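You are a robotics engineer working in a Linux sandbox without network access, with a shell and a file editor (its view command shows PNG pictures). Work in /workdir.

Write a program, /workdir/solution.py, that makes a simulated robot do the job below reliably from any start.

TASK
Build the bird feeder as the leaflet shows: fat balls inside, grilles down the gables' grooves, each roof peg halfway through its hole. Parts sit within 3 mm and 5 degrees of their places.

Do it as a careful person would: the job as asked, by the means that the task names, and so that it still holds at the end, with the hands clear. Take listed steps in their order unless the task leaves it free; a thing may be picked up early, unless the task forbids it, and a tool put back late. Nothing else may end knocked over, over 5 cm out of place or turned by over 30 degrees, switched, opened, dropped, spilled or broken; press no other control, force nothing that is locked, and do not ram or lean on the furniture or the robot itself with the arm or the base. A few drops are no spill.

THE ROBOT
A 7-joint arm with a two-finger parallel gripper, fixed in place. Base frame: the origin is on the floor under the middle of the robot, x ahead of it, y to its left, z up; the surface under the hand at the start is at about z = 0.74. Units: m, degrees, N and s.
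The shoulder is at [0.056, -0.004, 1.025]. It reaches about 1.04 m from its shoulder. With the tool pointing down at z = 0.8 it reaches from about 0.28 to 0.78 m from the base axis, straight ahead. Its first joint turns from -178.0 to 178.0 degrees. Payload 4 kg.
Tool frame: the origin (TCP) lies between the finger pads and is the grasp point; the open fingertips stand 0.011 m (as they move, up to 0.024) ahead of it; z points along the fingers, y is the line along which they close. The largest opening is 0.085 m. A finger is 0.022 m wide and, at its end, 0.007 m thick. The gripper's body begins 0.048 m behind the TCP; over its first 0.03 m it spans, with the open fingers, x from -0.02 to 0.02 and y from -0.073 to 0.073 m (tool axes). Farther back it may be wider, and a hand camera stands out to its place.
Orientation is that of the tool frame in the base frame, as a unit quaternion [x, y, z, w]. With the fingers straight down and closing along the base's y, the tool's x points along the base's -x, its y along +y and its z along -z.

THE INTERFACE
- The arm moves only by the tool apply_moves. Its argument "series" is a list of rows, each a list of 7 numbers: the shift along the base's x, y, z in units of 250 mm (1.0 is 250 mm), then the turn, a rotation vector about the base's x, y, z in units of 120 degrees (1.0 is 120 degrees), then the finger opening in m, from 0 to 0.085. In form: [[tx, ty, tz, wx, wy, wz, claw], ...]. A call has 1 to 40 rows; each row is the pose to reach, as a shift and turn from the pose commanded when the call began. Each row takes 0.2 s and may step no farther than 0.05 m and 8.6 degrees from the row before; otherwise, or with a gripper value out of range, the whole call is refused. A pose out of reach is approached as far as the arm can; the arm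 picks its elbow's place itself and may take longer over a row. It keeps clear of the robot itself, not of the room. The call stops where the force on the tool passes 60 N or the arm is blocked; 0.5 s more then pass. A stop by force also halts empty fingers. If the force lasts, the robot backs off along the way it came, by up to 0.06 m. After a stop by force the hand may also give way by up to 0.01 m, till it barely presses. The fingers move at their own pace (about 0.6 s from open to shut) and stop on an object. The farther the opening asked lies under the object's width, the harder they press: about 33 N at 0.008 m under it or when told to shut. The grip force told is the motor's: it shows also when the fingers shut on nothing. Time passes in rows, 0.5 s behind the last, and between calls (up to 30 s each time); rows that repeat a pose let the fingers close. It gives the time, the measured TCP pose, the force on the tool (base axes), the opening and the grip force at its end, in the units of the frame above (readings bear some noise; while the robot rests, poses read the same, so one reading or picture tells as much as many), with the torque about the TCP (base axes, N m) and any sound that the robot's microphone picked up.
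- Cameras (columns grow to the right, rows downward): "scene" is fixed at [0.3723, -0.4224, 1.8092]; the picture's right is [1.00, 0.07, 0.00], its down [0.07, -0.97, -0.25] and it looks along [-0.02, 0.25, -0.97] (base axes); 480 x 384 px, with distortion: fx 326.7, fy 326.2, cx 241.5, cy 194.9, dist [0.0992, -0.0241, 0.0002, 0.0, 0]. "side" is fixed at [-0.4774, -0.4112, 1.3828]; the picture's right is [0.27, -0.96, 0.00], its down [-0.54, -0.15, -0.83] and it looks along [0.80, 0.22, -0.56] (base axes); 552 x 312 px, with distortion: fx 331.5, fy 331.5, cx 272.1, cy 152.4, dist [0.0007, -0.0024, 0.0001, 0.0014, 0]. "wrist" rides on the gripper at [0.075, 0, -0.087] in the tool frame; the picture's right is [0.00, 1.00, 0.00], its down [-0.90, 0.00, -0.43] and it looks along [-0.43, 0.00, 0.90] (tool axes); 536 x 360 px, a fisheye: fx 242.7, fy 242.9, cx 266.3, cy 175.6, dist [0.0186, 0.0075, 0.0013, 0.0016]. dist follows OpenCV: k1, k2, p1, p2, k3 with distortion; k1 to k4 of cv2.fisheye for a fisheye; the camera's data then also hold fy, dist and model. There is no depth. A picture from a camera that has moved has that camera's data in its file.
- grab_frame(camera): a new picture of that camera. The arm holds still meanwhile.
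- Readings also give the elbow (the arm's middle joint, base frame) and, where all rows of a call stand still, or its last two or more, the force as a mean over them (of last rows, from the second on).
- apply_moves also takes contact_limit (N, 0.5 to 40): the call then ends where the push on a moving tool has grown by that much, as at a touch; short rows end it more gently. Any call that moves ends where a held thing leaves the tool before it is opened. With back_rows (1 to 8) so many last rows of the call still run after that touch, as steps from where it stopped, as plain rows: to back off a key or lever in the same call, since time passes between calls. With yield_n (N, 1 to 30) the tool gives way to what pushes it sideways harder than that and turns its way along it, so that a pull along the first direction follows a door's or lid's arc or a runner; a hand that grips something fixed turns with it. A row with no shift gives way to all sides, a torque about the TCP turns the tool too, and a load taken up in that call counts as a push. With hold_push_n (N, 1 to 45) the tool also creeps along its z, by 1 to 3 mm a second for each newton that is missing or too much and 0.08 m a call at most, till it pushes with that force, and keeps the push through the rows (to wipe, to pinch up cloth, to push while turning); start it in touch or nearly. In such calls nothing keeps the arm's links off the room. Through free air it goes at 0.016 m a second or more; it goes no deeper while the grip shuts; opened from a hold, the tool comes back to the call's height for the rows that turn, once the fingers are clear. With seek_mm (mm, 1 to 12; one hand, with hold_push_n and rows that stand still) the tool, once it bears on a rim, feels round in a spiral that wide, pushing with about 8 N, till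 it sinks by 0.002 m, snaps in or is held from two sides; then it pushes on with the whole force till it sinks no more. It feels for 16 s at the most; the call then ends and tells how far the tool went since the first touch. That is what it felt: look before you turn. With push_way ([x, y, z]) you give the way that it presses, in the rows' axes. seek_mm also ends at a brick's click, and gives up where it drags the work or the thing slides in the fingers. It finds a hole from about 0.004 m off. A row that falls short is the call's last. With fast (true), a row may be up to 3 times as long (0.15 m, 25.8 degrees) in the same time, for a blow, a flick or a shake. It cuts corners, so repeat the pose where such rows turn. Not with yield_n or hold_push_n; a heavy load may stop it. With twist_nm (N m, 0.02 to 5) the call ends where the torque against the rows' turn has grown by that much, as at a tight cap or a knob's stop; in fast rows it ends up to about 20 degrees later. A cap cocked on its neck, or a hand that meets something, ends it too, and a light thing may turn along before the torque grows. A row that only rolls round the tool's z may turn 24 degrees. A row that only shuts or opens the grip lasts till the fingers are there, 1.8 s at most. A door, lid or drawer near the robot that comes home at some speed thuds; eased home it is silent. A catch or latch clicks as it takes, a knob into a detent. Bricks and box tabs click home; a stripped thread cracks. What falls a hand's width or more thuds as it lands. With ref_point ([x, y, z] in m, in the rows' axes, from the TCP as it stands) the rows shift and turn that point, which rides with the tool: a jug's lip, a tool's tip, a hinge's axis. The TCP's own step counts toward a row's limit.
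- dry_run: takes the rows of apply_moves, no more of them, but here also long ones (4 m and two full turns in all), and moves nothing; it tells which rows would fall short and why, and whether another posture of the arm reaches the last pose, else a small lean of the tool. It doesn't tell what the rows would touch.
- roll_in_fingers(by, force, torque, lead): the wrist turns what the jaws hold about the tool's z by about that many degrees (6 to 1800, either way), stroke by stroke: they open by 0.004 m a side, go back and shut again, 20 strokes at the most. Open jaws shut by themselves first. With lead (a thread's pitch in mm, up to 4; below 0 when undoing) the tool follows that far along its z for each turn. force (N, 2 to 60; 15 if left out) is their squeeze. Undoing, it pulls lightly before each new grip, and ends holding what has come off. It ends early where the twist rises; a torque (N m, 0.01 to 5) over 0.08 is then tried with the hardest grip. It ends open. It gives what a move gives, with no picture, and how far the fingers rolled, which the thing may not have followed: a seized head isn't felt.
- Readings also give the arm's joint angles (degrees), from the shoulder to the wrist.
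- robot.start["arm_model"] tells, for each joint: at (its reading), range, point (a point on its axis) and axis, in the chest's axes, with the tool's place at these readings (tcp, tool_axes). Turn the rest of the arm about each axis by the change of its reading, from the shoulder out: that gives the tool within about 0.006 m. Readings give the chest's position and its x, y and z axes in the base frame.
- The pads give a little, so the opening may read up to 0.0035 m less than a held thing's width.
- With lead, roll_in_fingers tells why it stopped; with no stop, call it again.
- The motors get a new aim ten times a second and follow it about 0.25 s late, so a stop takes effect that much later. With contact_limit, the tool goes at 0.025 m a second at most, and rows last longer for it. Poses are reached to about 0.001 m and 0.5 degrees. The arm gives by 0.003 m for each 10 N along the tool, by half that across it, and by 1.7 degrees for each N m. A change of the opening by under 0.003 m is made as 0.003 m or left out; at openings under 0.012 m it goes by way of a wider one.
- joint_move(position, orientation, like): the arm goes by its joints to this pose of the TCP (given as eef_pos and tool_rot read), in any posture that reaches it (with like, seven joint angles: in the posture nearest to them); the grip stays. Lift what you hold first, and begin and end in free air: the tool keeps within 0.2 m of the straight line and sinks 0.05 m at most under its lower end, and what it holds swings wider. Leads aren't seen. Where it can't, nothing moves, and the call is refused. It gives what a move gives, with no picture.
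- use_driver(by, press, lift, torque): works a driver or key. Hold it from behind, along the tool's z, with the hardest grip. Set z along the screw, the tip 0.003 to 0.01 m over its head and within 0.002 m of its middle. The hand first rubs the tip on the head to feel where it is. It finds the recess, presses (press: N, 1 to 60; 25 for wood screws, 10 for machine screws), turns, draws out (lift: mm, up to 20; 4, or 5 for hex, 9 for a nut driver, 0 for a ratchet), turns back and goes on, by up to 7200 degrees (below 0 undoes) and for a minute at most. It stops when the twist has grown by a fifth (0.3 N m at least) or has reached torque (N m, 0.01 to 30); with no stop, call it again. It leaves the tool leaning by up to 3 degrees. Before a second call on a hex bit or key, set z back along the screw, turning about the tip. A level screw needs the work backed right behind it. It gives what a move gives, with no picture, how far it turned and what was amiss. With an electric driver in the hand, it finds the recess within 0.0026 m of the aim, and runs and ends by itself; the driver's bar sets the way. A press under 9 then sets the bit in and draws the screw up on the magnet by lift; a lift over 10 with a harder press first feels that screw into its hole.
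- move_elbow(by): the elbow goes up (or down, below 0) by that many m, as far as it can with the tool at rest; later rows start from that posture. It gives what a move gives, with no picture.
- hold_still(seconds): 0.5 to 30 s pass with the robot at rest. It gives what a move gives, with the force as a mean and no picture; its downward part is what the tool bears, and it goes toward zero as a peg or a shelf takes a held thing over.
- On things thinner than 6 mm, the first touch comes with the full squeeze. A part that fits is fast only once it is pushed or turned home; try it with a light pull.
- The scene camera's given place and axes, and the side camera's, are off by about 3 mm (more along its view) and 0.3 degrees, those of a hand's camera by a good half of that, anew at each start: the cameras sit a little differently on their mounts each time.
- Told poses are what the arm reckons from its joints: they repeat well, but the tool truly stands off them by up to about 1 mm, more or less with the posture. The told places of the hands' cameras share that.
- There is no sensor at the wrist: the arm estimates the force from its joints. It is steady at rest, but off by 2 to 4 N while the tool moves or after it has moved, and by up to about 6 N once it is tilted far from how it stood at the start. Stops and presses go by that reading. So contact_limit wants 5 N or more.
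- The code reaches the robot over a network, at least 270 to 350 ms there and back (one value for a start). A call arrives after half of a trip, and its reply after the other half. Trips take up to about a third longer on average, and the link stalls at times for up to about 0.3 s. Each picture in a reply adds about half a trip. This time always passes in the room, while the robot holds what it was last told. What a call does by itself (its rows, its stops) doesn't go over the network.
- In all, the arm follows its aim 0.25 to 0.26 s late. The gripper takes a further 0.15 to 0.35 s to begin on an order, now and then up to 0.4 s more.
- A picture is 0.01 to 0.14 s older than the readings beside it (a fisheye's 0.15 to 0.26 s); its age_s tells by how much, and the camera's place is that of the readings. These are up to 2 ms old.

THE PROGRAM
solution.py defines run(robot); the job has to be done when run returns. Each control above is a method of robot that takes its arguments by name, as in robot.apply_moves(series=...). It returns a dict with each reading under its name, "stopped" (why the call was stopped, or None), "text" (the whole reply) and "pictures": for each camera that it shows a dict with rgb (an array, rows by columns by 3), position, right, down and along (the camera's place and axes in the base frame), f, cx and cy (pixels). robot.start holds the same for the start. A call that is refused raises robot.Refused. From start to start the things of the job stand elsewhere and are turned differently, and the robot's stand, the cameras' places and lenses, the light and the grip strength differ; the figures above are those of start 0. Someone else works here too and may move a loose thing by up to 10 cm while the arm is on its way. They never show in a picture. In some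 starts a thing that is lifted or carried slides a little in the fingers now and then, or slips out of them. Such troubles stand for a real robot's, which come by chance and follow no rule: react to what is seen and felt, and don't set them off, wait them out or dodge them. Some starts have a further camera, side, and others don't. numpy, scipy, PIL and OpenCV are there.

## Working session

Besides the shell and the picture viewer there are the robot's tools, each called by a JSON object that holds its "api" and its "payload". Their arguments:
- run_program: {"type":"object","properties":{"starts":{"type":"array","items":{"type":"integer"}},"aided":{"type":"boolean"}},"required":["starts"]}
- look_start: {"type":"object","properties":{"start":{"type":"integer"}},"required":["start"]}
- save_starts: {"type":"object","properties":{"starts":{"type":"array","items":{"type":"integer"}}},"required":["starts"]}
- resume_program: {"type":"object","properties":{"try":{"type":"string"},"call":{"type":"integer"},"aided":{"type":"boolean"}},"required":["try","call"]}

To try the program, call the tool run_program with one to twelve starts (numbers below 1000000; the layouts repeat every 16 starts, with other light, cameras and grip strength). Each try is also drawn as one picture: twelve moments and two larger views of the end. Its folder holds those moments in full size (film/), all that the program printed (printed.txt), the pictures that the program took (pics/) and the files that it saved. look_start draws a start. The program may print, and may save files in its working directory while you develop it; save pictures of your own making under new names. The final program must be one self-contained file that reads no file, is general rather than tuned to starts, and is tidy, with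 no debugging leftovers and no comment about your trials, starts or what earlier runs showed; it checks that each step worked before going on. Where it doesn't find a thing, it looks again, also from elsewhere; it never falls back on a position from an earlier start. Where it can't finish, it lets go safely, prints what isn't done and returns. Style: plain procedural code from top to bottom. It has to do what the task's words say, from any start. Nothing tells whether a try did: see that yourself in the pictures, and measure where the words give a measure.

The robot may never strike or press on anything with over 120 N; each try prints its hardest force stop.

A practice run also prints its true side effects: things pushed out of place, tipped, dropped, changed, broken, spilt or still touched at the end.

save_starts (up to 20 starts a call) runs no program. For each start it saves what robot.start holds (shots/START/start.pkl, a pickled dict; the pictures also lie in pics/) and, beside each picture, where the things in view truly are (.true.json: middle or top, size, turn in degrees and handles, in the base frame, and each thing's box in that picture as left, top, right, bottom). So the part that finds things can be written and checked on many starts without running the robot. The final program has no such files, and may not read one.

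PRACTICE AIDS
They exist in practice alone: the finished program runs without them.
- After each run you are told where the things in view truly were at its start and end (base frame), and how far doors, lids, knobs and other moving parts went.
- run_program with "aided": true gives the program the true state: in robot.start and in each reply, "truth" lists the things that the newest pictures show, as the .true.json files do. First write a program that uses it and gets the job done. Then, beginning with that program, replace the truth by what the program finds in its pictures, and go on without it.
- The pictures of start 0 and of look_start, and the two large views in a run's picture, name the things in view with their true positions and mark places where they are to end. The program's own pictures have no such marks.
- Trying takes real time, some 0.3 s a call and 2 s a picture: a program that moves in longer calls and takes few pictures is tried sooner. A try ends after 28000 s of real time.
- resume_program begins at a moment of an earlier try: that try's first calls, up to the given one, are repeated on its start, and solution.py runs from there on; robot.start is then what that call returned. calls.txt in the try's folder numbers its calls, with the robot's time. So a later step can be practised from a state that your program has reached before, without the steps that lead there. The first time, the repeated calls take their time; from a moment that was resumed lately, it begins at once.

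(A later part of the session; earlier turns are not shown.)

```bash
cd /workdir && cat src/g_run.py; cat build.py final.py dev.py tail_log.py enderr.py
```

```text
# ---------------------------------------------------------------- the job

LAST_VIEWS = [((-110, 0, 60), 150, 330, 10), ((0, -60, 40), 150, 270, 25), ((110, 0, 60), 150, 200, 10),
              ((0, 60, 40), 170, 270, -25)]


def fitted_at(seat):
    return next((part for part in S.parts if part.seat is not None and np.allclose(part.seat, seat)), None)


def splay(views):
    """How much farther apart than their feet the gables' tops stand. A grille that has missed a groove splays them."""
    poses = [leaning_pose(gable, views) for gable in standing_gables()]
    note('   splay', round(norm((poses[0] - poses[1]) @ (0, 0, 110, 1)) - 176, 1), [off(GABLE, P) for P in poses])
    return norm((poses[0] - poses[1]) @ (0, 0, 110, 1)) - 176


def sits_right(part, views):
    """Whether a fitted part that was just measured is in its place on the floor."""
    measured = part.pose
    check_site(views)
    part.pose = measured
    distance, angle = misfit(part)
    note('FITTED', part.kind.name, round(distance, 1), round(angle, 1), true_seat(part.kind, part.pose))
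    return distance < 2.7 and angle < 4.5 and not (part.kind is GRILLE and splay(views) > 3.5)


def next_loose(kind, seat):
    """The loose part of a kind that lies nearest to a seat; one that has given trouble has to wait."""
    loose = [part for part in S.parts if part.kind is kind and part.seat is None]
    lost = [part for part in loose if part.pose is None and part.last_seen is not None]
    if lost or all(part.pose is None for part in loose):
        search(kind, lost[0].last_seen if lost else None)
        S.unexplored = []
    found = [part for part in loose if part.pose is not None]
    if not found:
        raise Trouble(f"a {kind.name} wasn't found")
    return min(found, key=lambda part: (part.looks, norm((part.pose - seat)[:2, 3])))


def try_step(kind, seat):
    """Takes one step of the leaflet on from wherever it stands. Gives whether it is done."""
    part = fitted_at(seat) or next_loose(kind, seat)
    views = locate(part, None if part.seat is None else seat_pose(kind, seat))
    if part.seat is not None and sits_right(part, views):
        return True
    if part.seat is not None and part.looks == 1 and kind is not PEG:
        return False
    if part.seat is None or kind is not PEG:
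        plan = plan_grasp(part, seat, views)
        if plan is None:
            set_aside(part, seat, views)
            return False
        note('plan', round(plan.cost, 1), angles_of(part.pose @ plan.spin @ plan.hold.tool), plan.opening)
        take(part, plan)
        put(part, seat)
    if kind is PEG:
        push_peg(part)
    return False


def recover():
    """After a trouble: lifts the hand clear, and sets down what it still holds or notes what it has lost."""
    part = S.held
    if part and not holding():
        points = apply(S.tool @ S.grip, np.vstack(part.kind.hulls))
        S.unexplored = [np.vstack([points - 25 * Z, points * (1, 1, 0) + TABLE * Z])]
        S.held, part.pose, part.last_seen = None, None, points.mean(axis=0)
        move(opening=S.hold.width + part.kind.gape, rest=2)
    move(shift(z=np.clip(190 - S.aim[2, 3], 0, 50)) @ S.aim, pace=8, contact_limit=12)
    if abs(S.reply["joint angles"][2]) > 80:
        high = shift(z=60) @ PARKED
        move(shift(z=high[2, 3] - S.aim[2, 3]) @ S.aim)
        if S.aim[2, 3] > (270 if S.held else 210):
            swing_to(high)
    if S.held:
        put_back(part)


def do_step(kind, seat):
    trouble = None
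    for _ in range(14):
        try:
            if trouble:
                recover()
            trouble = None
            if try_step(kind, seat):
                return
        except (Trouble, S.robot.Refused) as error:
            trouble = error
            note('TROUBLE', trouble)
    raise Trouble(trouble or f"a {kind.name} doesn't sit right")


def doubtful_steps():
    """Looks over the finished feeder. Gives the steps whose outer parts don't seem to be in their places any more."""
    views = [look_at(*entry) for entry in LAST_VIEWS]
    check_site(views)
    doubtful = []
    for kind, seat in LEAFLET:
        if kind in (PERCH, SEED_CUP, NUT_CUP, PEG):
            part, expected = fitted_at(seat), seat_pose(kind, seat)
            pose, support = fit(kind, expected, views, (2, 2, 1, 0.3, 0.3, 1), None, blockers(part))
            note('LAST', kind.name, difference(expected, pose), round(support, 2), true_seat(kind, pose))
            if support < 0.4 or norm((pose - expected)[:3, 3]) > 2.5:
                doubtful.append((kind, seat))
    return doubtful


def clear_away():
    """Sets down whatever the hand still holds and takes the hand well away from the feeder."""
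    try:
        recover()
        travel(PARKED, opening=85)
    except (Trouble, S.robot.Refused):
        if S.held:
            advance(shift(z=-300) @ S.aim, -Z, 0, 4, 6)
            let_go(S.hold.width + S.held.kind.gape)
        move(shift(z=80) @ S.aim, pace=8, contact_limit=12)


def run(robot):
    S.robot, S.bench, S.mount_error = robot, shift(z=776), np.eye(4)
    S.floor, S.held, S.racks, S.unexplored, S.searches = part_of(FLOOR), None, [], UNEXPLORED, 0
    S.parts = [S.floor] + [part_of(kind) for kind, _ in LEAFLET]
    read(robot.start)
    S.aim, S.opening = S.tool, 85.0
    steps = LEAFLET[:]
    try:
        survey()
        for last_round in (False, True):
            while steps:
                checkpoint(*steps[0])
                do_step(*steps[0])
                steps.pop(0)
            steps = [] if last_round else doubtful_steps()
        print("The feeder is built.")
    except (Trouble, robot.Refused) as error:
        print(f"Stopped: {error}. Not done:", ", ".join(kind.name for kind, _ in steps) or "the last check")
    clear_away()
import sys,glob
s=''.join(open(f).read() for f in sorted(glob.glob('/workdir/src/*.py')))
for t in sys.argv[1:]: s+=open(f'/workdir/tail_{t}.py').read()
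open('/workdir/solution.py','w').write(s); compile(s,'s','exec'); print(len(s.splitlines()),'lines')
import glob,re,ast
s=''.join(open(f).read() for f in sorted(glob.glob('/workdir/src/*.py')))
out=[l for l in s.split('\n') if not re.match(r'\s*(note\(|checkpoint\(|if .*: note\(|before = S.reply\["joint)',l)]
s='\n'.join(out)
s=re.sub(r'\n\n+(# -----)',r'\n\n\n\1',s)
assert 'note(' not in s and 'p6(' not in s and ' off(' not in s
compile(s,'s','exec');open('/workdir/solution.py','w').write(s);print(len(s.splitlines()),'lines')
for i,l in enumerate(s.split('\n')):
    if len(l)>120: print(i+1,l)
import sys,pickle,glob,time,json,os
for f in sorted(glob.glob('/workdir/src/*.py'))+['/workdir/tail_log.py']: exec(compile(open(f).read(),f,'exec'))
def note(*a): print(*a)
def overlay(view,items,scale=2,crop=None,hand=False,gain=None,at=None):
    g=gain or 150/S.white.mean()
    im=cv2.resize(np.clip(view.lens['rgb'][...,::-1]*float(g),0,255).astype(np.uint8),None,fx=scale,fy=scale,interpolation=cv2.INTER_CUBIC)
    P=lambda u:tuple(np.round((u*scale+(scale-1)/2)*8).astype(int))
    allp=[]
    for it in items:
        kind,T=it[:2];others=it[2] if len(it)>2 else []
        e,o=visible_edges(kind,T,view,others)
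        if not len(e): continue
        pts,gain_,off,tr=match_edges(kind,T,view,e,o,1.0);uv=project(view,pts)[0];allp.append(uv)
        for u,w in zip(uv,tr): cv2.circle(im,P(u),9,(0,255,255) if w>.4 else (255,0,255),-1,cv2.LINE_AA,3)
    if hand:
        for s in finger_solids(view.opening)+PALM[:1]:
            e=shape([s]).edges;uv,ok=project(view,apply(tool_of(view),e[:,:3]))
            for u in uv[ok]: cv2.circle(im,P(u),8,(255,255,0),-1,cv2.LINE_AA,3)
    if crop:
        c=(np.vstack(allp).min(0)+np.vstack(allp).max(0))/2*scale if allp else np.array(im.shape[1::-1])/2
        if at is not None: c=project(view,np.array([at],float))[0][0]*scale
        im=cv2.getRectSubPix(im,crop,tuple(map(float,c.round())))
    return im
def sheet(ims,cols,name='/workdir/v/o.png'):
    ims=list(ims)
    while len(ims)%cols: ims.append(ims[0]*0)
    cv2.imwrite(name,np.vstack([np.hstack(ims[k:k+cols]) for k in range(0,len(ims),cols)]))
def label(im,t): cv2.putText(im,t,(4,16),0,0.5,(0,0,0),3);cv2.putText(im,t,(4,16),0,0.5,(255,255,255),1);return im
def load(run,name='log.pkl'):
    d=sorted(glob.glob(f'/workdir/runs/{run}'))[-1];out=[]
    with open(d+'/'+name,'rb') as f:
        while True:
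            try: e=pickle.load(f)
            except EOFError: break
            if 'pic' in e:
                p=dict(e['pic']);p['rgb']=cv2.imdecode(p['rgb'],1);e['view']=make_view(p,e.get('width',e['opening']))
            out.append(e)
    return out
def use(e):
    S.bench,S.mount_error,S.white=e['bench'],e['mount_error'],e['white'];LOG.last=e.get('truth')
    if 'aim' in e:
        S.parts=[part_of(KINDS[n]) for n,_,_ in e['parts']]
        for p,(_,P,s) in zip(S.parts,e['parts']): p.pose,p.seat=P,s
        S.unexplored=[];S.hold=e.get('hold')
        for p,h in zip(S.parts,e.get('slots') or []): p.slot=h
        S.floor=S.parts[0];S.held=None if e['held'] is None else S.parts[e['held']]
        S.racks,S.grip,S.aim,S.tool,S.opening,S.width=e['racks'],e['grip'],e['aim'],e['tool'],e['opening'],e['width']
def show(e,scale=1,only=None,**k):
    use(e)
    items=[(p.kind,S.tool@S.grip if p is S.held else p.pose,blockers(p)) for p in S.parts if p.pose is not None and (only is None or p.kind in only)]
    return overlay(e['view'],items,scale,**k)
def local_truth(T):
    out=[]
    for t in T or []:
        P=inv(S.bench)@shift(*np.array(t['centre'])*1000)@turn(z=t['yaw']);out.append((t['name'],P,t.get('tilt',0)))
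    return out


# ---- development logging
import pickle, time, traceback, os
np.set_printoptions(suppress=True, linewidth=220, precision=2)
def p6(T): return np.r_[T[:3, 3], Rotation.from_matrix(T[:3, :3]).as_rotvec(degrees=True)].round(2)
LOG = Record(n=0, last=None, t0=time.time(), pics=0, clock=0)
KINDS = {k.name: k for k in (FLOOR, GABLE, BALL, PERCH, PEG, SEED_CUP, NUT_CUP, GRILLE, ROOF)}
TRUE = {'floor': ('feeder floor', 0), 'gable': ('green gable', -62.5), 'fat ball': ('fat ball', 0), 'perch': ('long perch', 0), 'roof peg': ('short roof peg', 0),
        'sunflower seed cup': ('sunflower seed cup', 0), 'peanut cup': ('peanut cup', 0), 'grille': ('wire grille', 0), 'roof': ('red feeder roof', 10)}
def note(*a):
    with open('log.txt', 'a') as f: f.write(f'[{LOG.n}/{LOG.pics}] ' + ' '.join(str(x) for x in a).replace('  ', ' ').replace('  ', ' ').replace('[ ', '[').replace(' ]', ']') + '\n')
def true_of(kind, T):
    name, dz = TRUE[kind.name]
    c = [(inv(S.bench) @ shift(*np.array(t['centre']) * 1000) @ turn(z=t['yaw']) @ shift(z=dz), t.get('tilt', 0)) for t in LOG.last or [] if t['name'] == name]
    return min(c, key=lambda P: norm((P[0] - T)[:3, 3])) if c else (None, None)
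def off(kind, T):
    P, t = true_of(kind, T)
    return '' if P is None else f'vs truth {(T - P)[:3, 3].round(1)} yaw {wrap(bearing(T[:3, 0]) - bearing(P[:3, 0])):.0f} tilt {t}'
def true_seat(kind, T):
    P, t = true_of(kind, T); F, _ = true_of(FLOOR, np.eye(4))
    return '' if P is None else f'TRUE {P[:3, 3].round(1)} yaw {bearing(P[:3, 0]):.0f} tilt {t} floor {None if F is None else F[:3, 3].round(1)}'
def dump(name='log.pkl', **k):
    with open(name, 'ab') as f: pickle.dump(k, f)
def state():
    return dict(bench=S.bench, mount_error=S.mount_error, white=getattr(S, 'white', None), grip=getattr(S, 'grip', None), aim=S.aim, tool=S.tool, opening=S.opening, width=S.width,
                held=next((i for i, p in enumerate(S.parts) if p is S.held), None), parts=[(p.kind.name, p.pose, p.seat) for p in S.parts], homes=[p.home for p in S.parts], slots=[p.slot for p in S.parts], hold=getattr(S, 'hold', None), racks=S.racks, floor_measured=getattr(S, 'floor_measured', None))
def checkpoint(kind, seat):
    note('=====', kind.name, seat[:3, 3], 'call', LOG.n, 'real', round(time.time() - LOG.t0), 'cpu', round(time.process_time()), 'clock', LOG.clock)
    dump('check.pkl', call=LOG.n, **state())
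class Spy:
    def __init__(self, robot): self.robot = robot; self.start = robot.start; self.Refused = robot.Refused
    def __getattr__(self, name):
        def call(**k):
            r = getattr(self.robot, name)(**k); LOG.n += 1; LOG.clock = r.get('clock', LOG.clock)
            if name == 'grab_frame':
                pic = dict(r['pictures'][k['camera']]); pic['rgb'] = cv2.imencode('.png', pic['rgb'])[1]
                LOG.last = r.get('truth'); LOG.pics += 1
                dump(call=LOG.n, pic=pic, truth=r.get('truth'), **state())
            else:
                q = r.get('joint angles')
                if q is not None and (q[1] < -8 or abs(q[2]) > 85 or abs(q[6]) > 168 or q[5] < 8 or abs(q[4]) > 120 or q[3] > 144.5): note('   joints', q, p6(S.aim)[:3], angles_of(S.aim))
                extra = [l for l in r['text'].split('\n') if 'sound' in l.lower() or 'heard' in l.lower()]
                if extra or (r.get('stopped') and 'as much as was asked' not in r['stopped']): note('   !!', r.get('stopped'), extra and extra[0][:200], r['ft_force'])
                elif r.get('stopped'): note('   stop', r['stopped'][:22], 'of', len(k['series']), 'limit', k.get('contact_limit'), r['ft_force'], r['ft_torque'])
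            return r
        return call
real_run = run
def run(robot):
    try: real_run(Spy(robot))
    except Exception:
        note(traceback.format_exc()); print(traceback.format_exc()[-80:])
    note('END real', round(time.time() - LOG.t0), 'cpu', round(time.process_time()), 'clock', LOG.clock)
"""rows: start floorx floory yaw, then xy of gable grille peg perch seed gable grille peg perch nut ball ball ball roof"""
import sys,numpy as np
N='gable grille peg perch seed gable grille peg perch nut ball ball ball roof'.split()
P=dict(gable=[(88,0),(-88,0)],grille=[(0,31),(0,-31)],peg=[(88,0),(-88,0)],perch=[(0,66),(0,-66)],seed=[(-132,0)],nut=[(132,0)],ball=[(0,0),(52,0),(-52,0)],roof=[(0,0)])
for l in sys.stdin:
    v=np.array(l.split(),float)
    if not len(v): continue
    a=np.radians(v[3]);R=np.array([[np.cos(a),np.sin(a)],[-np.sin(a),np.cos(a)]]);q=(v[4:].reshape(-1,2)-v[1:3])@R.T
    e=[min((p-np.array(t) for t in P[n]),key=np.linalg.norm) for n,p in zip(N,q)];d=np.linalg.norm(e,axis=1)
    print(int(v[0]),'max %.1f'%d.max(),' '.join(f'{n}({x[0]:.1f},{x[1]:.1f})' for n,x,k in zip(N,e,d) if k>1.9))
```

```bash
cd /workdir && cat lg.sh summ.py final_err.py mkresume.py tail_resume.py | head -120; ls runs | grep -E '^0(29|30)'; d=$(ls -d runs/030* | head -1); awk '/===== roof peg/{p=1} p' $d/log.txt | cut -c1-200 | head -70
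```

```text
#!/bin/bash
# lg.sh RUN [extra patterns to drop]
grep -v "candidate\| found\| site\|\]  gable \[\|lined\|loose\|last look\|gripped\|^eef\|^tool\|^ft_\|^wid\|\]  stop ${2:+\\|$2}" $(ls -d /workdir/runs/$1 | tail -1)/log.txt | sed 's/\] vs truth/] vt/; s/ yaw [-0-9]* tilt/ t/g' | cut -c1-150
import sys,glob,re,collections
for d in sorted(glob.glob(f'/workdir/runs/{sys.argv[1]}')):
    L=open(d+'/log.txt').read().split('\n');out=[];tr=collections.OrderedDict()
    for l in L:
        if '=====' in l: out.append([l.split('===== ')[1].split(' [')[0].split()[-1][:2],0,''])
        elif '] put ' in l and out: out[-1][1]+=1
        elif 'TROUBLE' in l or '!!' in l or ']  short' in l:
            l=l[:l.index(' short')+6] if ']  short' in l else l
            k=(len(out),re.sub(r'\[.*?\]','',l.split('] ',1)[1])[:70]);tr.setdefault(k,[l.split(' ')[0],0]);tr[k][1]+=1
    print(d.split('/')[-1],'L%d'%(int(d.split('start')[-1])%16),' '.join(f'{a}{b}' for a,b,c in out),[l for l in L if 'END' in l][-1].split('END')[-1] if any('END' in l for l in L) else '')
    for (n,k),(w,c) in tr.items(): print('     ',n,w,k.replace('TROUBLE ',''),'x%d'%c)
"""true end errors against the floor, from the truth of the last pictures of aided runs"""
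exec(open('dev.py').read())
for d in sorted(glob.glob(f'/workdir/runs/{sys.argv[1]}')):
    E=[]
    with open(d+'/log.pkl','rb') as f:
        while True:
            try: E.append(pickle.load(f))
            except EOFError: break
    S.bench=E[-1]['bench'];out=[]
    def last(kind,T):
        for e in E[:-12:-1]:
            LOG.last=e['truth'];P,t=true_of(kind,T)
            if P is not None and norm((P-T)[:3,3])<15: return P,t
        return None,None
    F=last(FLOOR,np.eye(4))[0];F=F if F[0,0]>0 else F@turn(z=180)
    for kind,seat in LEAFLET:
        P,t=last(kind,F@seat)
        out.append('--' if P is None else '%.1f'%norm((P-F@seat)[:3,3])+('/%d'%t if t>1 and kind is not BALL else ''))
    print(d[-8:],'floor',F[:2,3].round(1),' '.join(out))
"""mkresume.py RUN STEP: writes tail_resume.py, which restores the state before leaflet step STEP"""
import sys,pickle,base64,glob
d=sorted(glob.glob(f'runs/{sys.argv[1]}'))[-1];E=[]
with open(d+'/check.pkl','rb') as f:
    while True:
        try: E.append(pickle.load(f))
        except EOFError: break
e=[x for x in E if sum(p[2] is not None for p in x['parts'])==int(sys.argv[2])][0]
open('tail_resume.py','w').write(f'''
import base64, sys
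def survey():
    e = pickle.loads(base64.b64decode({base64.b64encode(pickle.dumps(e))!r}))
    S.bench, S.mount_error, S.white, S.racks, S.opening = e['bench'], e['mount_error'], e['white'], e['racks'], e['opening']
    for p, (_, P, s) in zip(S.parts, e['parts']): p.pose, p.seat = P, s
    S.floor_measured = e.get('floor_measured', S.floor.pose)
    read(S.robot.hold_still(seconds=0.5)); S.aim = e['aim']; LOG.n = e['call'] + 1
    for p, h in zip(S.parts, e.get('homes') or [None] * 15): p.home = h
    for p, h in zip(S.parts, e.get('slots') or [None] * 15): p.slot = h
    S.unexplored = []
    sys._getframe(1).f_locals['steps'][:] = LEAFLET[{sys.argv[3] if len(sys.argv)>3 else sys.argv[2]}:{sys.argv[4] if len(sys.argv)>4 else 14}]
    if {len(sys.argv)>4}: globals()['doubtful_steps'] = list
''')
print(d,'call',e['call'])

import base64, sys
def survey():
    e = pickle.loads(base64.b64decode(b'gASVGyIAAAAAAAB9lCiMBGNhbGyUTfIBjAViZW5jaJSMFm51bXB5Ll9jb3JlLm11bHRpYXJyYXmUjAxfcmVjb25zdHJ1Y3SUk5SMBW51bXB5lIwHbmRhcnJheZSTlEsAhZRDAWKUh5RSlChLAUsESwSGlGgGjAVkdHlwZZSTlIwCZjiUiYiHlFKUKEsDjAE8lE5OTkr/////Sv////9LAHSUYolDgFMZIIjs1FC/elGx5P7/7z8AAAAAAAAAAE7lww62P3tAelGx5P7/779TGSCI7NRQvwAAAAAAAAAAfc32SicpU0AAAAAAAAAAAAAAAAAAAAAAAAAAAAAA8D8AAAAAAECIQAAAAAAAAAAAAAAAAAAAAAAAAAAAAAAAAAAAAAAAAPA/lHSUYowLbW91bnRfZXJyb3KUaAVoCEsAhZRoCoeUUpQoSwFLBEsEhpRoEolDgLG+I4n7/+8/JfBJgphtYL8AlObY49Q/P5yOabUjnPM/L0a1rVFtYD/ed8G0+//vP9ZX7p++0jE/PkRTX8Zt0L9Pz4v9Bd4/v3l5DvNkwjG/Hk/RrP//7z8xJmhvz8kAQAAAAAAAAAAAAAAAAAAAAAAAAAAAAAAAAAAAAAAAAPA/lHSUYowFd2hpdGWUaAVoCEsAhZRoCoeUUpQoSwFLA4WUaA+MAmY0lImIh5RSlChLA2gTTk5OSv////9K/////0sAdJRiiUMMUi0FQ1sG/0LChvNClHSUYowEZ3JpcJRoBWgISwCFlGgKh5RSlChLAUsESwSGlGgSiUOAACkTU4bc7z8l7BM98AJWP4pnk2rRy7c/gDYKgo7TvD+IfXUT3KhUP9tBwWT9/++/5lP06+QCTz/Q7fPqdcK4v5nLOs/ky7c/752asUYJS7/WXTdIh9zvv/gL2mmNITpAAAAAAAAAAAAAAAAAAAAAAAAAAAAAAAAAAAAAAAAA8D+UdJRijANhaW2UaAVoCEsAhZRoCoeUUpQoSwFLBEsEhpRoEolDgGa6bEfd6O4/ONm+Z/rExjzwdIbAfZDQv6D1S8kHZxlA1p0+m9Ok1rwWAAAAAADwv6FLQYArT7Q8cIA8pBcs+r/tdIbAfZDQv6wUOc/6q6G8b7psR93o7r8O0BsHIV9wQAAAAAAAAAAAAAAAAAAAAAAAAAAAAAAAAAAAAAAAAPA/lHSUYowEdG9vbJRoBWgISwCFlGgKh5RSlChLAUsESwSGlGgSiUOARvhyWGbz7j9MFL6BtcxTP0kwC6cCQdC/QB2pfcf7FkCxV66AtZ9KPyXmeGf8/++/EC60941DW78AT0y7VzUGwAJRvEIJQdC/gH978Tj9Vj+UKz/tZPPuv8zMzMzMXHBAAAAAAAAAAAAAAAAAAAAAAAAAAAAAAAAAAAAAAAAA8D+UdJRijAdvcGVuaW5nlEdAOAAAAAAAAIwFd2lkdGiUR0A3szMzMzMzjARoZWxklE6MBXBhcnRzlF2UKIwFZmxvb3K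UaAVoCEsAhZRoCoeUUpQoSwFLBEsEhpRoEolDgEhw7Hv//+8/VbCseInTRj+4B6XZDpAVP5eMS+LVFPg/xHl4fEDRRr9rH4lN9P/vPws8c/pywmq/CWWS9SUY6r9UQRyZuygWvzex68tTwmo/xOHgzfT/7z8RXkvcFE+APwAAAAAAAAAAAAAAAAAAAAAAAAAAAAAAAAAAAAAAAPA/lHSUYk6HlIwFZ2FibGWUaAVoCEsAhZRoCoeUUpQoSwFLBEsEhpRoEolDgGAGgp3+/+8/nWiTQPXfFj97o1eLCsZSv0g7vqS0ulXAIpsWJ57oF79LmzaR8//vP4jenHO6Mmy/kmQfl6Qx9b9wwne8wMRSP2dTfVbxMmw/nPv+MvL/7z/4MLBSRLnAvwAAAAAAAAAAAAAAAAAAAAAAAAAAAAAAAAAAAAAAAPA/lHSUYmgFaAhLAIWUaAqHlFKUKEsBSwRLBIaUaBKJQ4AAAAAAAADwPwAAAAAAAAAAAAAAAAAAAAAAAAAAAABWwAAAAAAAAAAAAAAAAAAA8D8AAAAAAAAAAAAAAAAAAAAAAAAAAAAAAAAAAAAAAAAAAAAAAAAAAPA/AAAAAAAAAAAAAAAAAAAAAAAAAAAAAAAAAAAAAAAAAAAAAAAAAADwP5R0lGKHlGhLaAVoCEsAhZRoCoeUUpQoSwFLBEsEhpRoEolDgJudfsD//++/EEtRSzQUPD9z+fH4RS0uP0wMw+UUYlZAbvH6TS0hPL8oybbn8//vvyoM/QRZmWu/nMhv3+fA8r+haWRby/wtPxbVBNyNmWu/I6jwCvT/7z/MWWEhLL/NvwAAAAAAAAAAAAAAAAAAAAAAAAAAAAAAAAAAAAAAAPA/lHSUYmgFaAhLAIWUaAqHlFKUKEsBSwRLBIaUaBKJQ4AAAAAAAADwvwdcFDMmpqG8AAAAAAAAAAAAAAAAAABWQAdcFDMmpqE8AAAAAAAA8L8AAAAAAAAAAAAAAAAAAAAAAAAAAAAAAAAAAAAAAAAAAAAAAAAAAPA/AAAAAAAAAAAAAAAAAAAAAAAAAAAAAAAAAAAAAAAAAAAAAAAAAADwP5R0lGKHlIwIZmF0IGJhbGyUaAVoCEsAhZRoCoeUUpQoSwFLBEsEhpRoEolDgEhw7Hv//+8/VbCseInTRj+4B6XZDpAVP772KifpG/g/xHl4fEDRRr9rH4lN9P/vPws8c/pywmq/9tgdZBlK7L9UQRyZuygWvzex68tTwmo/xOHgzfT/7z+VHbeJAgI1QAAAAAAAAAAAAAAAAAAAAAAAAAAAAAAAAAAAAAAAAPA/lHSUYmgFaAhLAIWUaAqHlFKUKEsBSwRLBIaUaBKJQ4AAAAAAAADwPwAAAAAAAAAAAAAAAAAAAAAAAAAAAAAAAAAAAAAAAAAAAAAAAAAA8D8AAAAAAAAAAAAAAAAAAAAAAAAAAAAAAAAAAAAAAAAAAAAAAAAAAPA/AAAAAAAANUAAAAAAAAAAAAAAAAAAAAAAAAAAAAAAAAAAAAAAAADwP5R0lGKHlGhmaAVoCEsAhZRoCoeUUpQoSwFLBEsEhpRoEolDgEhw7Hv//+8/VbCseInTRj+4B6XZDpAVP/By6d3ewEpAxHl4fEDRRr9rH4lN9P/vPws8c/pywmq/Jfdvqrly7b9UQRyZuygWvzex68tTwmo/xOHgzfT/7z8lVzB44gA1QAAAAAAAAAAAAAAAAAAAAAAAAAAAAAAAAAAAAAAAAPA/lHSUYmgFaAhLAIWUaAqHlFKUKEsBSwRLBIaUaBKJQ4AAAAAAAADwPwAAAAAAAAAAAAAAAAAAAAAAAAAAAABKQAAAAAAAAAAAAAAAAAAA8D8AAAAAAAAAAAAAAAAAAAAAAAAAAAAAAAAAAAAAAAAAAAAAAAAAAPA/AAAAAAAANUAAAAAAAAAAAAAAAAAAAAAAAAAAAAAAAAAAAAAAAADwP5R0lGKHlGhmaAVoCEsAhZRoCoeUUpQoSwFLBEsEhpRoEolDgEhw7Hv//+8/VbCseInTRj+4B6XZDpAVP4TDdksgP0nAxHl4fEDRRr9rH4lN9P/vPws8c/pywmq/x7rLHXkh679UQRyZuygWvzex68tTwmo/xOHgzfT/7z8E5D2bIgM1QAAAAAAAAAAAAAAAAAAAAAAAAAAAAAAAAAAAAAAAAPA/lHSUYmgFaAhLAIWUaAqHlFKUKEsBSwRLBIaUaBKJQ4AAAAAAAADwPwAAAAAAAAAAAAAAAAAAAAAAAAAAAABKwAAAAAAAAAAAAAAAAAAA8D8AAAAAAAAAAAAAAAAAAAAAAAAAAAAAAAAAAAAAAAAAAAAAAAAAAPA/AAAAAAAANUAAAAAAAAAAAAAAAAAAAAAAAAAAAAAAAAAAAAAAAADwP5R0lGKHlIw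FcGVyY2iUaAVoCEsAhZRoCoeUUpQoSwFLBEsEhpRoEolDgEhw7Hv//+8/VbCseInTRj+4B6XZDpAVPxztYFTh1vg/xHl4fEDRRr9rH4lN9P/vPws8c/pywmq/G0zK2DtIUEBUQRyZuygWvzex68tTwmo/xOHgzfT/7z96l8+8NDkxQAAAAAAAAAAAAAAAAAAAAAAAAAAAAAAAAAAAAAAAAPA/lHSUYmgFaAhLAIWUaAqHlFKUKEsBSwRLBIaUaBKJQ4AAAAAAAADwPwAAAAAAAAAAAAAAAAAAAAAAAAAAAAAAAAAAAAAAAAAAAAAAAAAA8D8AAAAAAAAAAAAAAAAAgFBAAAAAAAAAAAAAAAAAAAAAAAAAAAAAAPA/AAAAAAAAMUAAAAAAAAAAAAAAAAAAAAAAAAAAAAAAAAAAAAAAAADwP5R0lGKHlGiOaAVoCEsAhZRoCoeUUpQoSwFLBEsEhpRoEolDgEhw7Hv//+8/VbCseInTRj+4B6XZDpAVP77LGfg+Xvc/xHl4fEDRRr9rH4lN9P/vPws8c/pywmq/SxwrF7i3UMBUQRyZuygWvzex68tTwmo/xOHgzfT/7z8/ayYj08owQAAAAAAAAAAAAAAAAAAAAAAAAAAAAAAAAAAAAAAAAPA/lHSUYmgFaAhLAIWUaAqHlFKUKEsBSwRLBIaUaBKJQ4AAAAAAAADwPwAAAAAAAAAAAAAAAAAAAAAAAAAAAAAAAAAAAAAAAAAAAAAAAAAA8D8AAAAAAAAAAAAAAAAAgFDAAAAAAAAAAAAAAAAAAAAAAAAAAAAAAPA/AAAAAAAAMUAAAAAAAAAAAAAAAAAAAAAAAAAAAAAAAAAAAAAAAADwP5R0lGKHlIwSc3VuZmxvd2VyIHNlZWQgY3VwlGgFaAhLAIWUaAqHlFKUKEsBSwRLBIaUaBKJQ4BIcOx7///vP1WwrHiJ00Y/uAel2Q6QFT/KAJ+x0k9gwMR5eHxA0Ua/ax+JTfT/7z8LPHP6csJqv4Mda+T4rOe/VEEcmbsoFr83sevLU8JqP8Th4M30/+8/W6XVi40TFEAAAAAAAAAAAAAAAAAAAAAAAAAAAAAAAAAAAAAAAADwP5R0lGJoBWgISwCFlGgKh5RSlChLAUsESwSGlGgSiUOAAAAAAAAA8D8AAAAAAAAAAAAAAAAAAAAAAAAAAACAYMAAAAAAAAAAAAAAAAAAAPA/AAAAAAAAAAAAAAAAAAAAAAAAAAAAAAAAAAAAAAAAAAAAAAAAAADwPwAAAAAAABRAAAAAAAAAAAAAAAAAAAAAAAAAAAAAAAAAAAAAAAAA8D+UdJRih5SMCnBlYW51dCBjdXCUaAVoCEsAhZRoCoeUUpQoSwFLBEsEhpRoEolDgEhw7Hv//+8/VbCseInTRj+4B6XZDpAVPwDTLMYssGBAxHl4fEDRRr9rH4lN9P/vPws8c/pywmq/6CyChOuO7b9UQRyZuygWvzex68tTwmo/xOHgzfT/7z84wF+Ks/wTQAAAAAAAAAAAAAAAAAAAAAAAAAAAAAAAAAAAAAAAAPA/lHSUYmgFaAhLAIWUaAqHlFKUKEsBSwRLBIaUaBKJQ4AAAAAAAADwPwAAAAAAAAAAAAAAAAAAAAAAAAAAAIBgQAAAAAAAAAAAAAAAAAAA8D8AAAAAAAAAAAAAAAAAAAAAAAAAAAAAAAAAAAAAAAAAAAAAAAAAAPA/AAAAAAAAFEAAAAAAAAAAAAAAAAAAAAAAAAAAAAAAAAAAAAAAAADwP5R0lGKHlIwGZ3JpbGxllGgFaAhLAIWUaAqHlFKUKEsBSwRLBIaUaBKJQ4BIcOx7///vP1WwrHiJ00Y/uAel2Q6QFT/nMEegw3r4P8R5eHxA0Ua/ax+JTfT/7z8LPHP6csJqvz0zt2vADT5AVEEcmbsoFr83sevLU8JqP8Th4M30/+8/+heREvQNREAAAAAAAAAAAAAAAAAAAAAAAAAAAAAAAAAAAAAAAADwP5R0lGJoBWgISwCFlGgKh5RSlChLAUsESwSGlGgSiUOAAAAAAAAA8D8AAAAAAAAAAAAAAAAAAAAAAAAAAAAAAAAAAAAAAAAAAAAAAAAAAPA/AAAAAAAAAAAAAAAAAAA/QAAAAAAAAAAAAAAAAAAAAAAAAAAAAADwPwAAAAAAAERAAAAAAAAAAAAAAAAAAAAAAAAAAAAAAAAAAAAAAAAA8D+UdJRih5RoxWgFaAhLAIWUaAqHlFKUKEsBSwRLBIaUaBKJQ4BIcOx7///vP1WwrHiJ00Y/uAel2Q6QFT+R9t823Mn3P8R5eHxA0Ua/ax+JTfT/7z8LPHP6csJqv6N5guoo8j/AVEEcmbsoFr83sevLU8JqP8Th4M30/+8/p4tj0Qf0Q0AAAAAAAAAAAAAAAAA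AAAAAAAAAAAAAAAAAAAAAAADwP5R0lGJoBWgISwCFlGgKh5RSlChLAUsESwSGlGgSiUOAAAAAAAAA8D8AAAAAAAAAAAAAAAAAAAAAAAAAAAAAAAAAAAAAAAAAAAAAAAAAAPA/AAAAAAAAAAAAAAAAAAA/wAAAAAAAAAAAAAAAAAAAAAAAAAAAAADwPwAAAAAAAERAAAAAAAAAAAAAAAAAAAAAAAAAAAAAAAAAAAAAAAAA8D+UdJRih5SMBHJvb2aUaAVoCEsAhZRoCoeUUpQoSwFLBEsEhpRoEolDgHJ26aDz/+8/QS0l/fIUbL+mokxNnIgsP2HHhY1EYNQ/UklaMVwWbD8Y7h8k6f/vP/7ZR7Fz9mm/Uh439LOvAsB1wcik/Rsrv6fERF/692k/BicGa/X/7z+2qMKYKHddQAAAAAAAAAAAAAAAAAAAAAAAAAAAAAAAAAAAAAAAAPA/lHSUYmgFaAhLAIWUaAqHlFKUKEsBSwRLBIaUaBKJQ4AAAAAAAADwPwAAAAAAAAAAAAAAAAAAAAAAAAAAAAAAAAAAAAAAAAAAAAAAAAAA8D8AAAAAAAAAAAAAAAAAAAAAAAAAAAAAAAAAAAAAAAAAAAAAAAAAAPA/AAAAAACAXUAAAAAAAAAAAAAAAAAAAAAAAAAAAAAAAAAAAAAAAADwP5R0lGKHlIwIcm9vZiBwZWeUaAVoCEsAhZRoCoeUUpQoSwFLBEsEhpRoEolDgMZqljQj/+8/WZi1K8Q7iL9u/5uHbjOBPyG1IrsBG1RAN+t7JYw7iD8OIgAubf/vP/66ROLdDRo/VYsQSgSoYcA93I90vTOBvwAAAAAAAAAAPNtCBbb/7z80nGai17olwAAAAAAAAAAAAAAAAAAAAAAAAAAAAAAAAAAAAAAAAPA/lHSUYk6HlGjuaAVoCEsAhZRoCoeUUpQoSwFLBEsEhpRoEolDgGXGfmx7/u+/BTlMWkLcZj/m3EFg0YCTP5U9qa5WB1RAGtRblzLbZr/ETpvV9//vv9ymCiGj3Qs/+Ic4EXpZZ8Bz601a1oCTPwAAAAAAAAAASWWCloP+7z/xk5l0Xl0nwAAAAAAAAAAAAAAAAAAAAAAAAAAAAAAAAAAAAAAAAPA/lHSUYk6HlGWMBXJhY2tzlF2UKGgFaAhLAIWUaAqHlFKUKEsBSwhLA4aUaBKJQ8CM/yRHIzNwwGzT6qajmjdAWiPaaOuYOMA/I3/xyjJwwC5YTnD4kjdAXkM+j7djGsAYNe1LwytwwIhL/R6P5ldALVFg52J6OMDLWEf2aitwwLgsVlGk5FdAqfpWiZXpGcDD5xj7UOZowKR+xmxWODdAciWPYHyrOMAqL81PoOVowGYDKjarMDdAvUsSbvutGsDbUqkEkddowFY2dND7zVdARFMV3/OMOMBCml1Z4NZowIYXzQIRzFdACAMraNkzGsCUdJRiaAVoCEsAhZRoCoeUUpQoSwFLCEsDhpRoEolDwIcUSXRc3nDAnPGInVLhV0B2YeJHxPo3wOHf+DFM3HDAXkXUFi3eV0Bi2oTYm+sXwGkdLAqH2XDAJA18/YWFN0DKw+vGqi04wMPo28d213DAKFyp4u94N0CzY6rUNbcYwA2Mg/tTnnTAdMoqkiLRV0CPfdri44w3wGdXM7lDnHTANR52C/3NV0DHSmVEGjQWwO+UZpF+mXTAgnAD0MVEN0Dk3+Nhyr83wElgFk9ul3TAhr8wtS84N0AY1IpAtP8WwJR0lGJoBWgISwCFlGgKh5RSlChLAUsISwOGlGgSiUPAPy0J/ie7dsCrY7Y1N25HwMbL36h6HDrAbAwT9/i7dsAgzkVS7ZNHwIDxjf9W67y/LIjQ9X26dsAExTnR1dw2wE5Yu1bW1jnAWWfa7k67dsDvmVgKQig3wMDDcpJ9XMQ/HBVOWygbdcB4pW+sC3RHwLphDbaMDzrASPRXVPkbdcDuD//IwZlHwADLR1rI+q+/CXAVU34adcCgSKy+fug2wELu6GPoyTnANk8fTE8bdcCKHcv36jM3wMDJp/t208o/lHSUYmgFaAhLAIWUaAqHlFKUKEsBSwhLA4aUaBKJQ8DZOE1bVPZpwHzuDf4xkUfAfk/x9+bOOcAy92BN9vdpwPJYnRrotkfAQCt39yxUyD+07ttKAPVpwKfa6GHLIjfABtzMpUKJOcAOre88ovZpwJKvB5s3bjfA4HPYBCuT3T+SCNcVVbZmwEowx3QGl0fAcuUeBfnBOcDsxuoH97dmwL+aVpG8vEfAQDGsYCbLzj9uvmUFAbVmwEJeW090LjfA+nH6slR8OcDHfHn3orZmwCwzeojgeTfAcHu53FNn4D+UdJRiaAVoCEsAhZRoCoeUUpQoSwFLCEsDhpRoEolDwI7UEi8wtnbAKZV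99OnyWcDjJHb32QE4wNTISW3Ut3bALDEV4VnqWcAYWrJLI+D/P1ZJi5Y+tnbAB9mzKu/yU8A5zOTBeCE4wJw9wtTit3bACnVLF1/qU8Cw5MekNub9P1S4oQMxFnXAzWMW46LyWcBxlr9zl+c3wJqs2EHVF3XA0P+tzxLqWcCcoI3DJcIAQBwtGms/FnXAq6dMGajyU8DHPS4+Ngc4wGIhUanjF3XArkPkBRjqU8DQyzDgXor/P5R0lGJoBWgISwCFlGgKh5RSlChLAUsISwOGlGgSiUPAaFbYVGrsacACbRKMP/FZwDfOLuFKZDfA9T5G0bLvacAFCap4r+hZwHDiE1iK3ARA+D/JI4fsacDgsEjCRPFTwI11navpgzfAhSg3oM/vacDjTOCutOhTwLynngSU3wNA9R32/WusZsCmO6t6+PBZwMU/eF0ISjfAggZkerSvZsCp10JnaOhZwABWyHWergVAhQfnzIisZsCEf+Gw/fBTwBvn5ienaTfAEvBUSdGvZsCHG3mdbehTwFAbUyKosQRAlHSUYmgFaAhLAIWUaAqHlFKUKEsBSwhLA4aUaBKJQ8A6EG4BDppjwGjl3W33hWPAwidRmTOcOMCgEl1ZqpZjwNr/hzb3hWPA9k1VwJ84J8Doq/s6S5pjwO9io9/ui1/AwidRmTOcOMBOruqS55ZjwNGX93Dui1/A9k1VwJ84J8B8QnKjD9piwOSbQi/rhWPA3t34QLeoOMDiRGH7q9ZiwFa27PfqhWPAMLqkD6dRJ8Ap3v/cTNpiwObPbGLWi1/A3t34QLeoOMCP4O406dZiwMkEwfPVi1/AMLqkD6dRJ8CUdJRiaAVoCEsAhZRoCoeUUpQoSwFLCEsDhpRoEolDwEh8Ktmg0TDAstwLudmEY8AOwe+LM8A5wHiPopiDtjDAI/e1gdmEY8CNgJKln4ApwLBZl6WK0zDAglH/dbOJX8AOwe+LM8A5wOBsD2VtuDDAZIZTB7OJX8CNgJKln4ApwKgcmNJboyXALpNwes2EY8Aqd5czt8w5wAhDiFEhbSXAn60aQ82EY8DH7OH0ppkpwHjXcWsvpyXAeb7I+JqJX8Aqd5czt8w5wNj9Yer0cCXAXPMcipqJX8DH7OH0ppkpwJR0lGJoBWgISwCFlGgKh5RSlChLAUsISwOGlGgSiUPAxAZvG06bY8A/1wPjyC1pwEQW+IAFsDjA8dw9BQeYY8BkbNTAyS1pwOMN5+U/YCfA7EIqVFCaY8AJ+Y4EyW1lwEQW+IAFsDjAGRn5PQmXY8Aujl/iyW1lwOMN5+U/YCfAKdS3qE/bYsB9vhCk+y1pwG578qsfvDjAVqqGkgjYYsCiU+GB/C1pwDbY2zt0eCfAURBz4VHaYsBH4JvF+21lwG578qsfvDjAfuZBywrXYsBsdWyj/G1lwDbY2zt0eCfAlHSUYmgFaAhLAIWUaAqHlFKUKEsBSwhLA4aUaBKJQ8BgpTiLktswwOfqMCZpMmnAv051FmjKOcDMVq/ZWcEwwAyAAQRqMmnA2H7hEAWVKcCghhJRpNMwwLEMvEdpcmXAv051FmjKOcAMOImfa7kwwNahjCVqcmXA2H7hEAWVKcAYIf7qPbclwCXSPeebMmnA6LNvQYLWOcDwg+uHzIIlwEpnDsWcMmnALEnWZjmtKcCY47F2YaclwO/zyAiccmXA6LNvQYLWOcBwRp8T8HIlwBSJmeaccmXALEnWZjmtKcCUdJRiaAVoCEsAhZRoCoeUUpQoSwFLCEsDhpRoEolDwDjnTbnjvE1ADdw+cPuPY8A8q1hSIbA5wPgVHIPdyk1AIbic2vCPY8BXBGvAfmApwLrye6lzj01AH7C1SRmgX8A8q1hSIbA5wHohSnNtnU1AR2hxHgSgX8BXBGvAfmApwJ0AHoNnXlBAb1gb27WNY8AhF3AgCL05wP0XBWhkZVBAgzR5RauNY8Ai3JlcTHopwF8GNXuvR1BA46huH46bX8AhF3AgCL05wL4dHGCsTlBAC2Eq9HibX8Ai3JlcTHopwJR0lGJoBWgISwCFlGgKh5RSlChLAUsISwOGlGgSiUPApEFxwzPeV0BZxmnxWYJjwJsy5SaK/TnABFlYqDDlV0BtosdbT4JjwBYThGlQ+ynAZUeIu3vHV0C2hAtM1oRfwJsy5SaK/TnAxV5voHjOV0DfPMcgwYRfwBYThGlQ+ynApU7oaSleWUC7QkZcFIBjwICe/PRwCjrABWbPTiZlWUDPHqTGCYBjwODqsgUeFSrAZlT/YXFHWUB6fcQhS4BfwICe/PRwCjrAxmvmRm5OWUCjNYD2NYBfwODqsgUeFSrAlHSUYmgFaAhLAIWUaAqHlFKUKEsBSwhLA4aUaBKJQ8B0N2VaIDJZQJE/gBihd2XAhwI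0TmEUO8D3bIME+UFZQNoce2+bd2XAwhIesvcpLMBRYfL5ezdZQMxyiCOgN2nAhwI0TmEUO8DVlhCkVEdZQBVQg3qaN2nAwhIesvcpLMAnRk+RMrJXQLjLrzsqeGXApo2sDCD3OsCre207C8JXQAGpqpIkeGXAACkPL3XvK8AEcNwwjrdXQPP+t0YpOGnApo2sDCD3OsCIpfraZsdXQDzcsp0jOGnAACkPL3XvK8CUdJRiaAVoCEsAhZRoCoeUUpQoSwFLCEsDhpRoEolDwKeP4aONMlBAeoid69d6ZcBARQfF2WQ6wCvF/01mQlBAxGWYQtJ6ZcA0mMSf6MoqwIW5bkPpN1BAtbul9tY6acBARQfF2WQ6wAjvjO3BR1BA/5igTdE6acA0mMSf6MoqwLY8l7U/ZU1AoRTNDmF7ZcBe0H+DmEc6wLyn0wnxhE1A6/HHZVt7ZcByrrUcZpAqwHCQsfT2b01A3EfVGWA7acBe0H+DmEc6wHj77Uioj01AJiXQcFo7acByrrUcZpAqwJR0lGJljA5mbG9vcl9tZWFzdXJlZJRoRnUu'))
    S.bench, S.mount_error, S.white, S.racks, S.opening = e['bench'], e['mount_error'], e['white'], e['racks'], e['opening']
    for p, (_, P, s) in zip(S.parts, e['parts']): p.pose, p.seat = P, s
    S.floor_measured = e.get('floor_measured', S.floor.pose)
    read(S.robot.hold_still(seconds=0.5)); S.aim = e['aim']; LOG.n = e['call'] + 1
    for p, h in zip(S.parts, e.get('homes') or [None] * 15): p.home = h
    sys._getframe(1).f_locals['steps'][:] = LEAFLET[12:14]
    if False: globals()['doubtful_steps'] = list
029_start1000
029_start1001
029_start1002
029_start1003
029_start1004
029_start1005
029_start1006
029_start1007
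029_start1008
029_start1009
029_start1010
029_start1011
030_start1000
030_start1001
030_start1002
030_start1003
030_start1004
030_start1005
030_start1007
030_start1008
[442/118] ===== roof peg [-88. 0. 125.] call 442 real 886 cpu 99 clock 895.6
[446/120]  loose [76.62 -143.17 -9.73 4.53 0.13 -179.62] 0.63 plain 0.61
[446/120] located roof peg [76.59 -143.18 -9.85 -0.01 0. 179.91] 0.61 0.6 vs truth [-0.1 -0.3 -0.9] yaw -180 tilt 0
[446/120] plan 14.6 [359.91 0.01 0.] 26
[448/121] last look [0.92 0.39 -0.49 -0. 0.1 0.15] 0.6 vs truth [0.9 0.1 -1.3] yaw -180 tilt 0
[451/121] gripped 9.5 33.4 [-0.01 0.77 0. 0.19 -0.36 -0.24]
[455/122] grip [-0.75 -0.06 0.09 0. 0.13 -0.01] 0.56 [-0.91 -0.08 0.25 -0.12 0.46 0.06] 0.59 vs truth [-1.1 -0.2 -2.] yaw 180 tilt 2
[457/123]  unseen roof peg 24 38
[457/123]  gable [0.29 0.75 0.24 -0.01 0.03 0.07] 0.45
[457/123]  gable [0. 0. 0. 0. 0. 0.] 0.0
[461/123]  lined [-17.75 0.07 -0.15] [-0.07 -0.37 -0.11]
[465/124]  unseen roof peg 10 38
[465/124]  gives [-1.24 0.65 0.73] vs truth [0.8 0.8 -1.2] yaw -180 tilt 0
[467/124] put 0 -6.58 [6.64 -0.24 1.44] [0.02 -0.16 -0.11] [2.8, 1.8, -2.3] False False
[476/124] pushed [-0.12 0.54 -0.09 0.07 0.24 0.12] [0.8, -0.1, 0.0]
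[481/126]  loose [-88.3 -2.48 122.02 -0.  0.47 -0.34] 0.65 plain 0.64
[481/126] located roof peg [-88.28 -2.38 122.51 0.09 -0.02 -0.13] 0.64 0.74 vs truth [-0.5 -0.6 -1.5] yaw -180 tilt 0
[481/126]  gable [-0.12 0.41 -0.08 -0. -0.01 0.04] 0.59
[481/126]  gable [0.02 -0.35 0.09 0.01 0.01 0.05] 0.4
[481/126] FITTED roof peg 0.9 0.1 TRUE [-87.8 -1.8 124.] yaw 180 tilt 0 floor [-0.8 -2.7 0.]
[481/126] ===== roof peg [88. 0. 125.] call 481 real 959 cpu 101 clock 977.3
[485/128]  loose [76.75 -187.83 -8.83 4.51 0.14 -179.48] 0.58 plain 0.56
[485/128] located roof peg [76.71 -187.95 -9.31 0.01 0. -179.94] 0.56 0.63 vs truth [0.2 0.2 -0.3] yaw -180 tilt 0
[485/128] plan 11.4 [180.06 -0.01 -0.] 26
[487/129] last look [-0.55 0.26 -0.54 0. -0.1 -0.16] 0.54 vs truth [-0.4 0.5 -0.8] yaw -180 tilt 0
[490/129] gripped 9.5 34.1 [0.45 1.19 0.1 0.05 0.61 -0.13]
[494/130] grip [-1.11 -0.26 0.04 0. 0.1 0.22] 0.52 [-1.22 -0.22 0.17 -0.13 0.52 0.22] 0.54 vs truth [1.4 0.3 -1.3] yaw -0 tilt 5
[496/131]  unseen roof peg 20 38
[496/131]  gable [0. 0. 0. 0. 0. 0.] 0.0
[496/131]  gable [0.34 0.32 0.1 -0.01 0.05 0.11] 0.33
[499/131]  lined [-16.51 0.14 0.01] [-0.07 0.46 -0.12]
[503/132]  unseen roof peg 10 38
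[503/132]  gives [0.1 -0.25 -0.23] vs truth [1.2 0.5 -1.1] yaw -180 tilt 0
[505/132] put 0 -5.96 [6.03 -0.28 -0.32] [-0.05 0.2 -0.23] [-2.7, -3.5, -3.2] False False
[514/132] pushed [0.83 0.84 0.23 0.11 -0.25 -0.1] [-0.2, -1.5, 0.1]
[519/134]  loose [86.63 -2.27 123.2  3.01 0.04 -179.67] 0.61 plain 0.6
[519/134] located roof peg [86.74 -2.28 123.14 0. -0.15 179.99] 0.6 0.59 vs truth [-0.1 0.7 -0.9] yaw 0 tilt 0
[519/134] site [-0.26 0.62 -0.1 0. 0.01 0.01] 0.77 118
[519/134]  gable [0.39 0.22 -0.11 -0. 0.07 -0.03] 0.58
[519/134]  gable [-0.6 0.42 0.4 -0. -0.13 0.12] 0.62
[519/134] FITTED roof peg 0.7 0.2 TRUE [86.9 -2.9 124.] yaw 180 tilt 0 floor [-0.8 -2.7 0.]
[527/138] site [-0.15 0.54 -0. 0. -0. 0.21] 0.7 215
[527/138]  gable [-0.2 0.54 -0.04 -0.01 -0.01 0.04] 0.55
[527/138]  gable [-0.74 0.27 0.26 0. -0.13 -0.01] 0.51
[527/138] LAST perch [0. 0. 0. 0. 0. 0.] 0.0 TRUE [-0.6 63.7 17.] yaw -0 tilt 0 floor [-0.8 -2.7 0.]
[527/138] LAST perch [0. 0. 0. 0. 0. 0.] 0.0 TRUE [-1.7 -68.5 17.] yaw -0 tilt 0 floor [-0.8 -2.7 0.]
[527/138] LAST sunflower seed cup [-0.21 0.73 -0.19 -0.01 -0.01 -0.01] 0.59 TRUE [-133. -1.7 5.] yaw -65 tilt 0 floor [-0.8 -2.7 0.]
[527/138] LAST peanut cup [-0.94 -0.11 -0.15 0.02 0.01 -0.05] 0.88 TRUE [130. -3.7 5.] yaw 86 tilt 0 floor [-0.8 -2.7 0.]
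[527/138] LAST roof peg [1.49 -0.11 -0.35 0. 0.06 -0.22] 0.49 TRUE [-87.8 -1.8 124.] yaw 180 tilt 0 floor [-0.8 -2.7 0.]
[527/138] LAST roof peg [0.27 -0.28 -1. -0. -0.04 0.19] 0.55 TRUE [86.9 -2.9 124.] yaw 180 tilt 0 floor [-0.8 -2.7 0.]
[527/138] ===== perch [0. 66. 17.] call 527 real 1042 cpu 103 clock 1073.2
[531/140]  loose [-0.74 64.54 15.65 0.1 -0.08 -0.17] 0.72 plain 0.72
[531/140] located perch [-0.74 64.64 16.46 0.1 -0.05 -0.18] 0.72 0.63 vs truth [-0.1 0.9 -0.5] yaw -0 tilt 0
[531/140] site [-0.26 -0.18 -0.09 0. 0. 0.01] 0.64 225
[531/140]  gable [-0.26 0.9 -0.42 -0.01 -0.03 0.08] 0.48
[531/140]  gable [-0.99 0.6 -0.08 -0.01 -0.14 -0.] 0.6
[531/140] FITTED perch 1.5 0.0 TRUE [-0.6 63.7 17.] yaw -0 tilt 0 floor [-0.8 -2.7 0.]
[531/140] ===== perch [0. -66. 17.] call 531 real 1047 cpu 104 clock 1082.4
[534/141]  off aim [-1.3 -1.36 0.44 0.33 0.36 0.35] 2.0
[536/142]  loose [-1.15 -67.82 15.32 0.1 0.42 -0.06] 0.75 plain 0.76
[536/142] located perch [-1.04 -68.05 16.17 0.1 -0.04 -0.17] 0.76 0.56 vs truth [0.6 0.4 -0.8] yaw -0 tilt 0
[536/142] site [0.24 0.55 0.09 -0. 0. -0.1] 0.63 161
[536/142]  gable [0. 0.03 0. -0. -0. 0.] 0.05
[536/142]  gable [-1.19 -0.09 0.24 0.01 -0.17 -0.11] 0.6
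[536/142] FITTED perch 0.5 0.1 TRUE [-1.7 -68.5 17.] yaw -0 tilt 0 floor [-0.8 -2.7 0.]
[538/142] END real 1056 cpu 104 clock 1099.6
```

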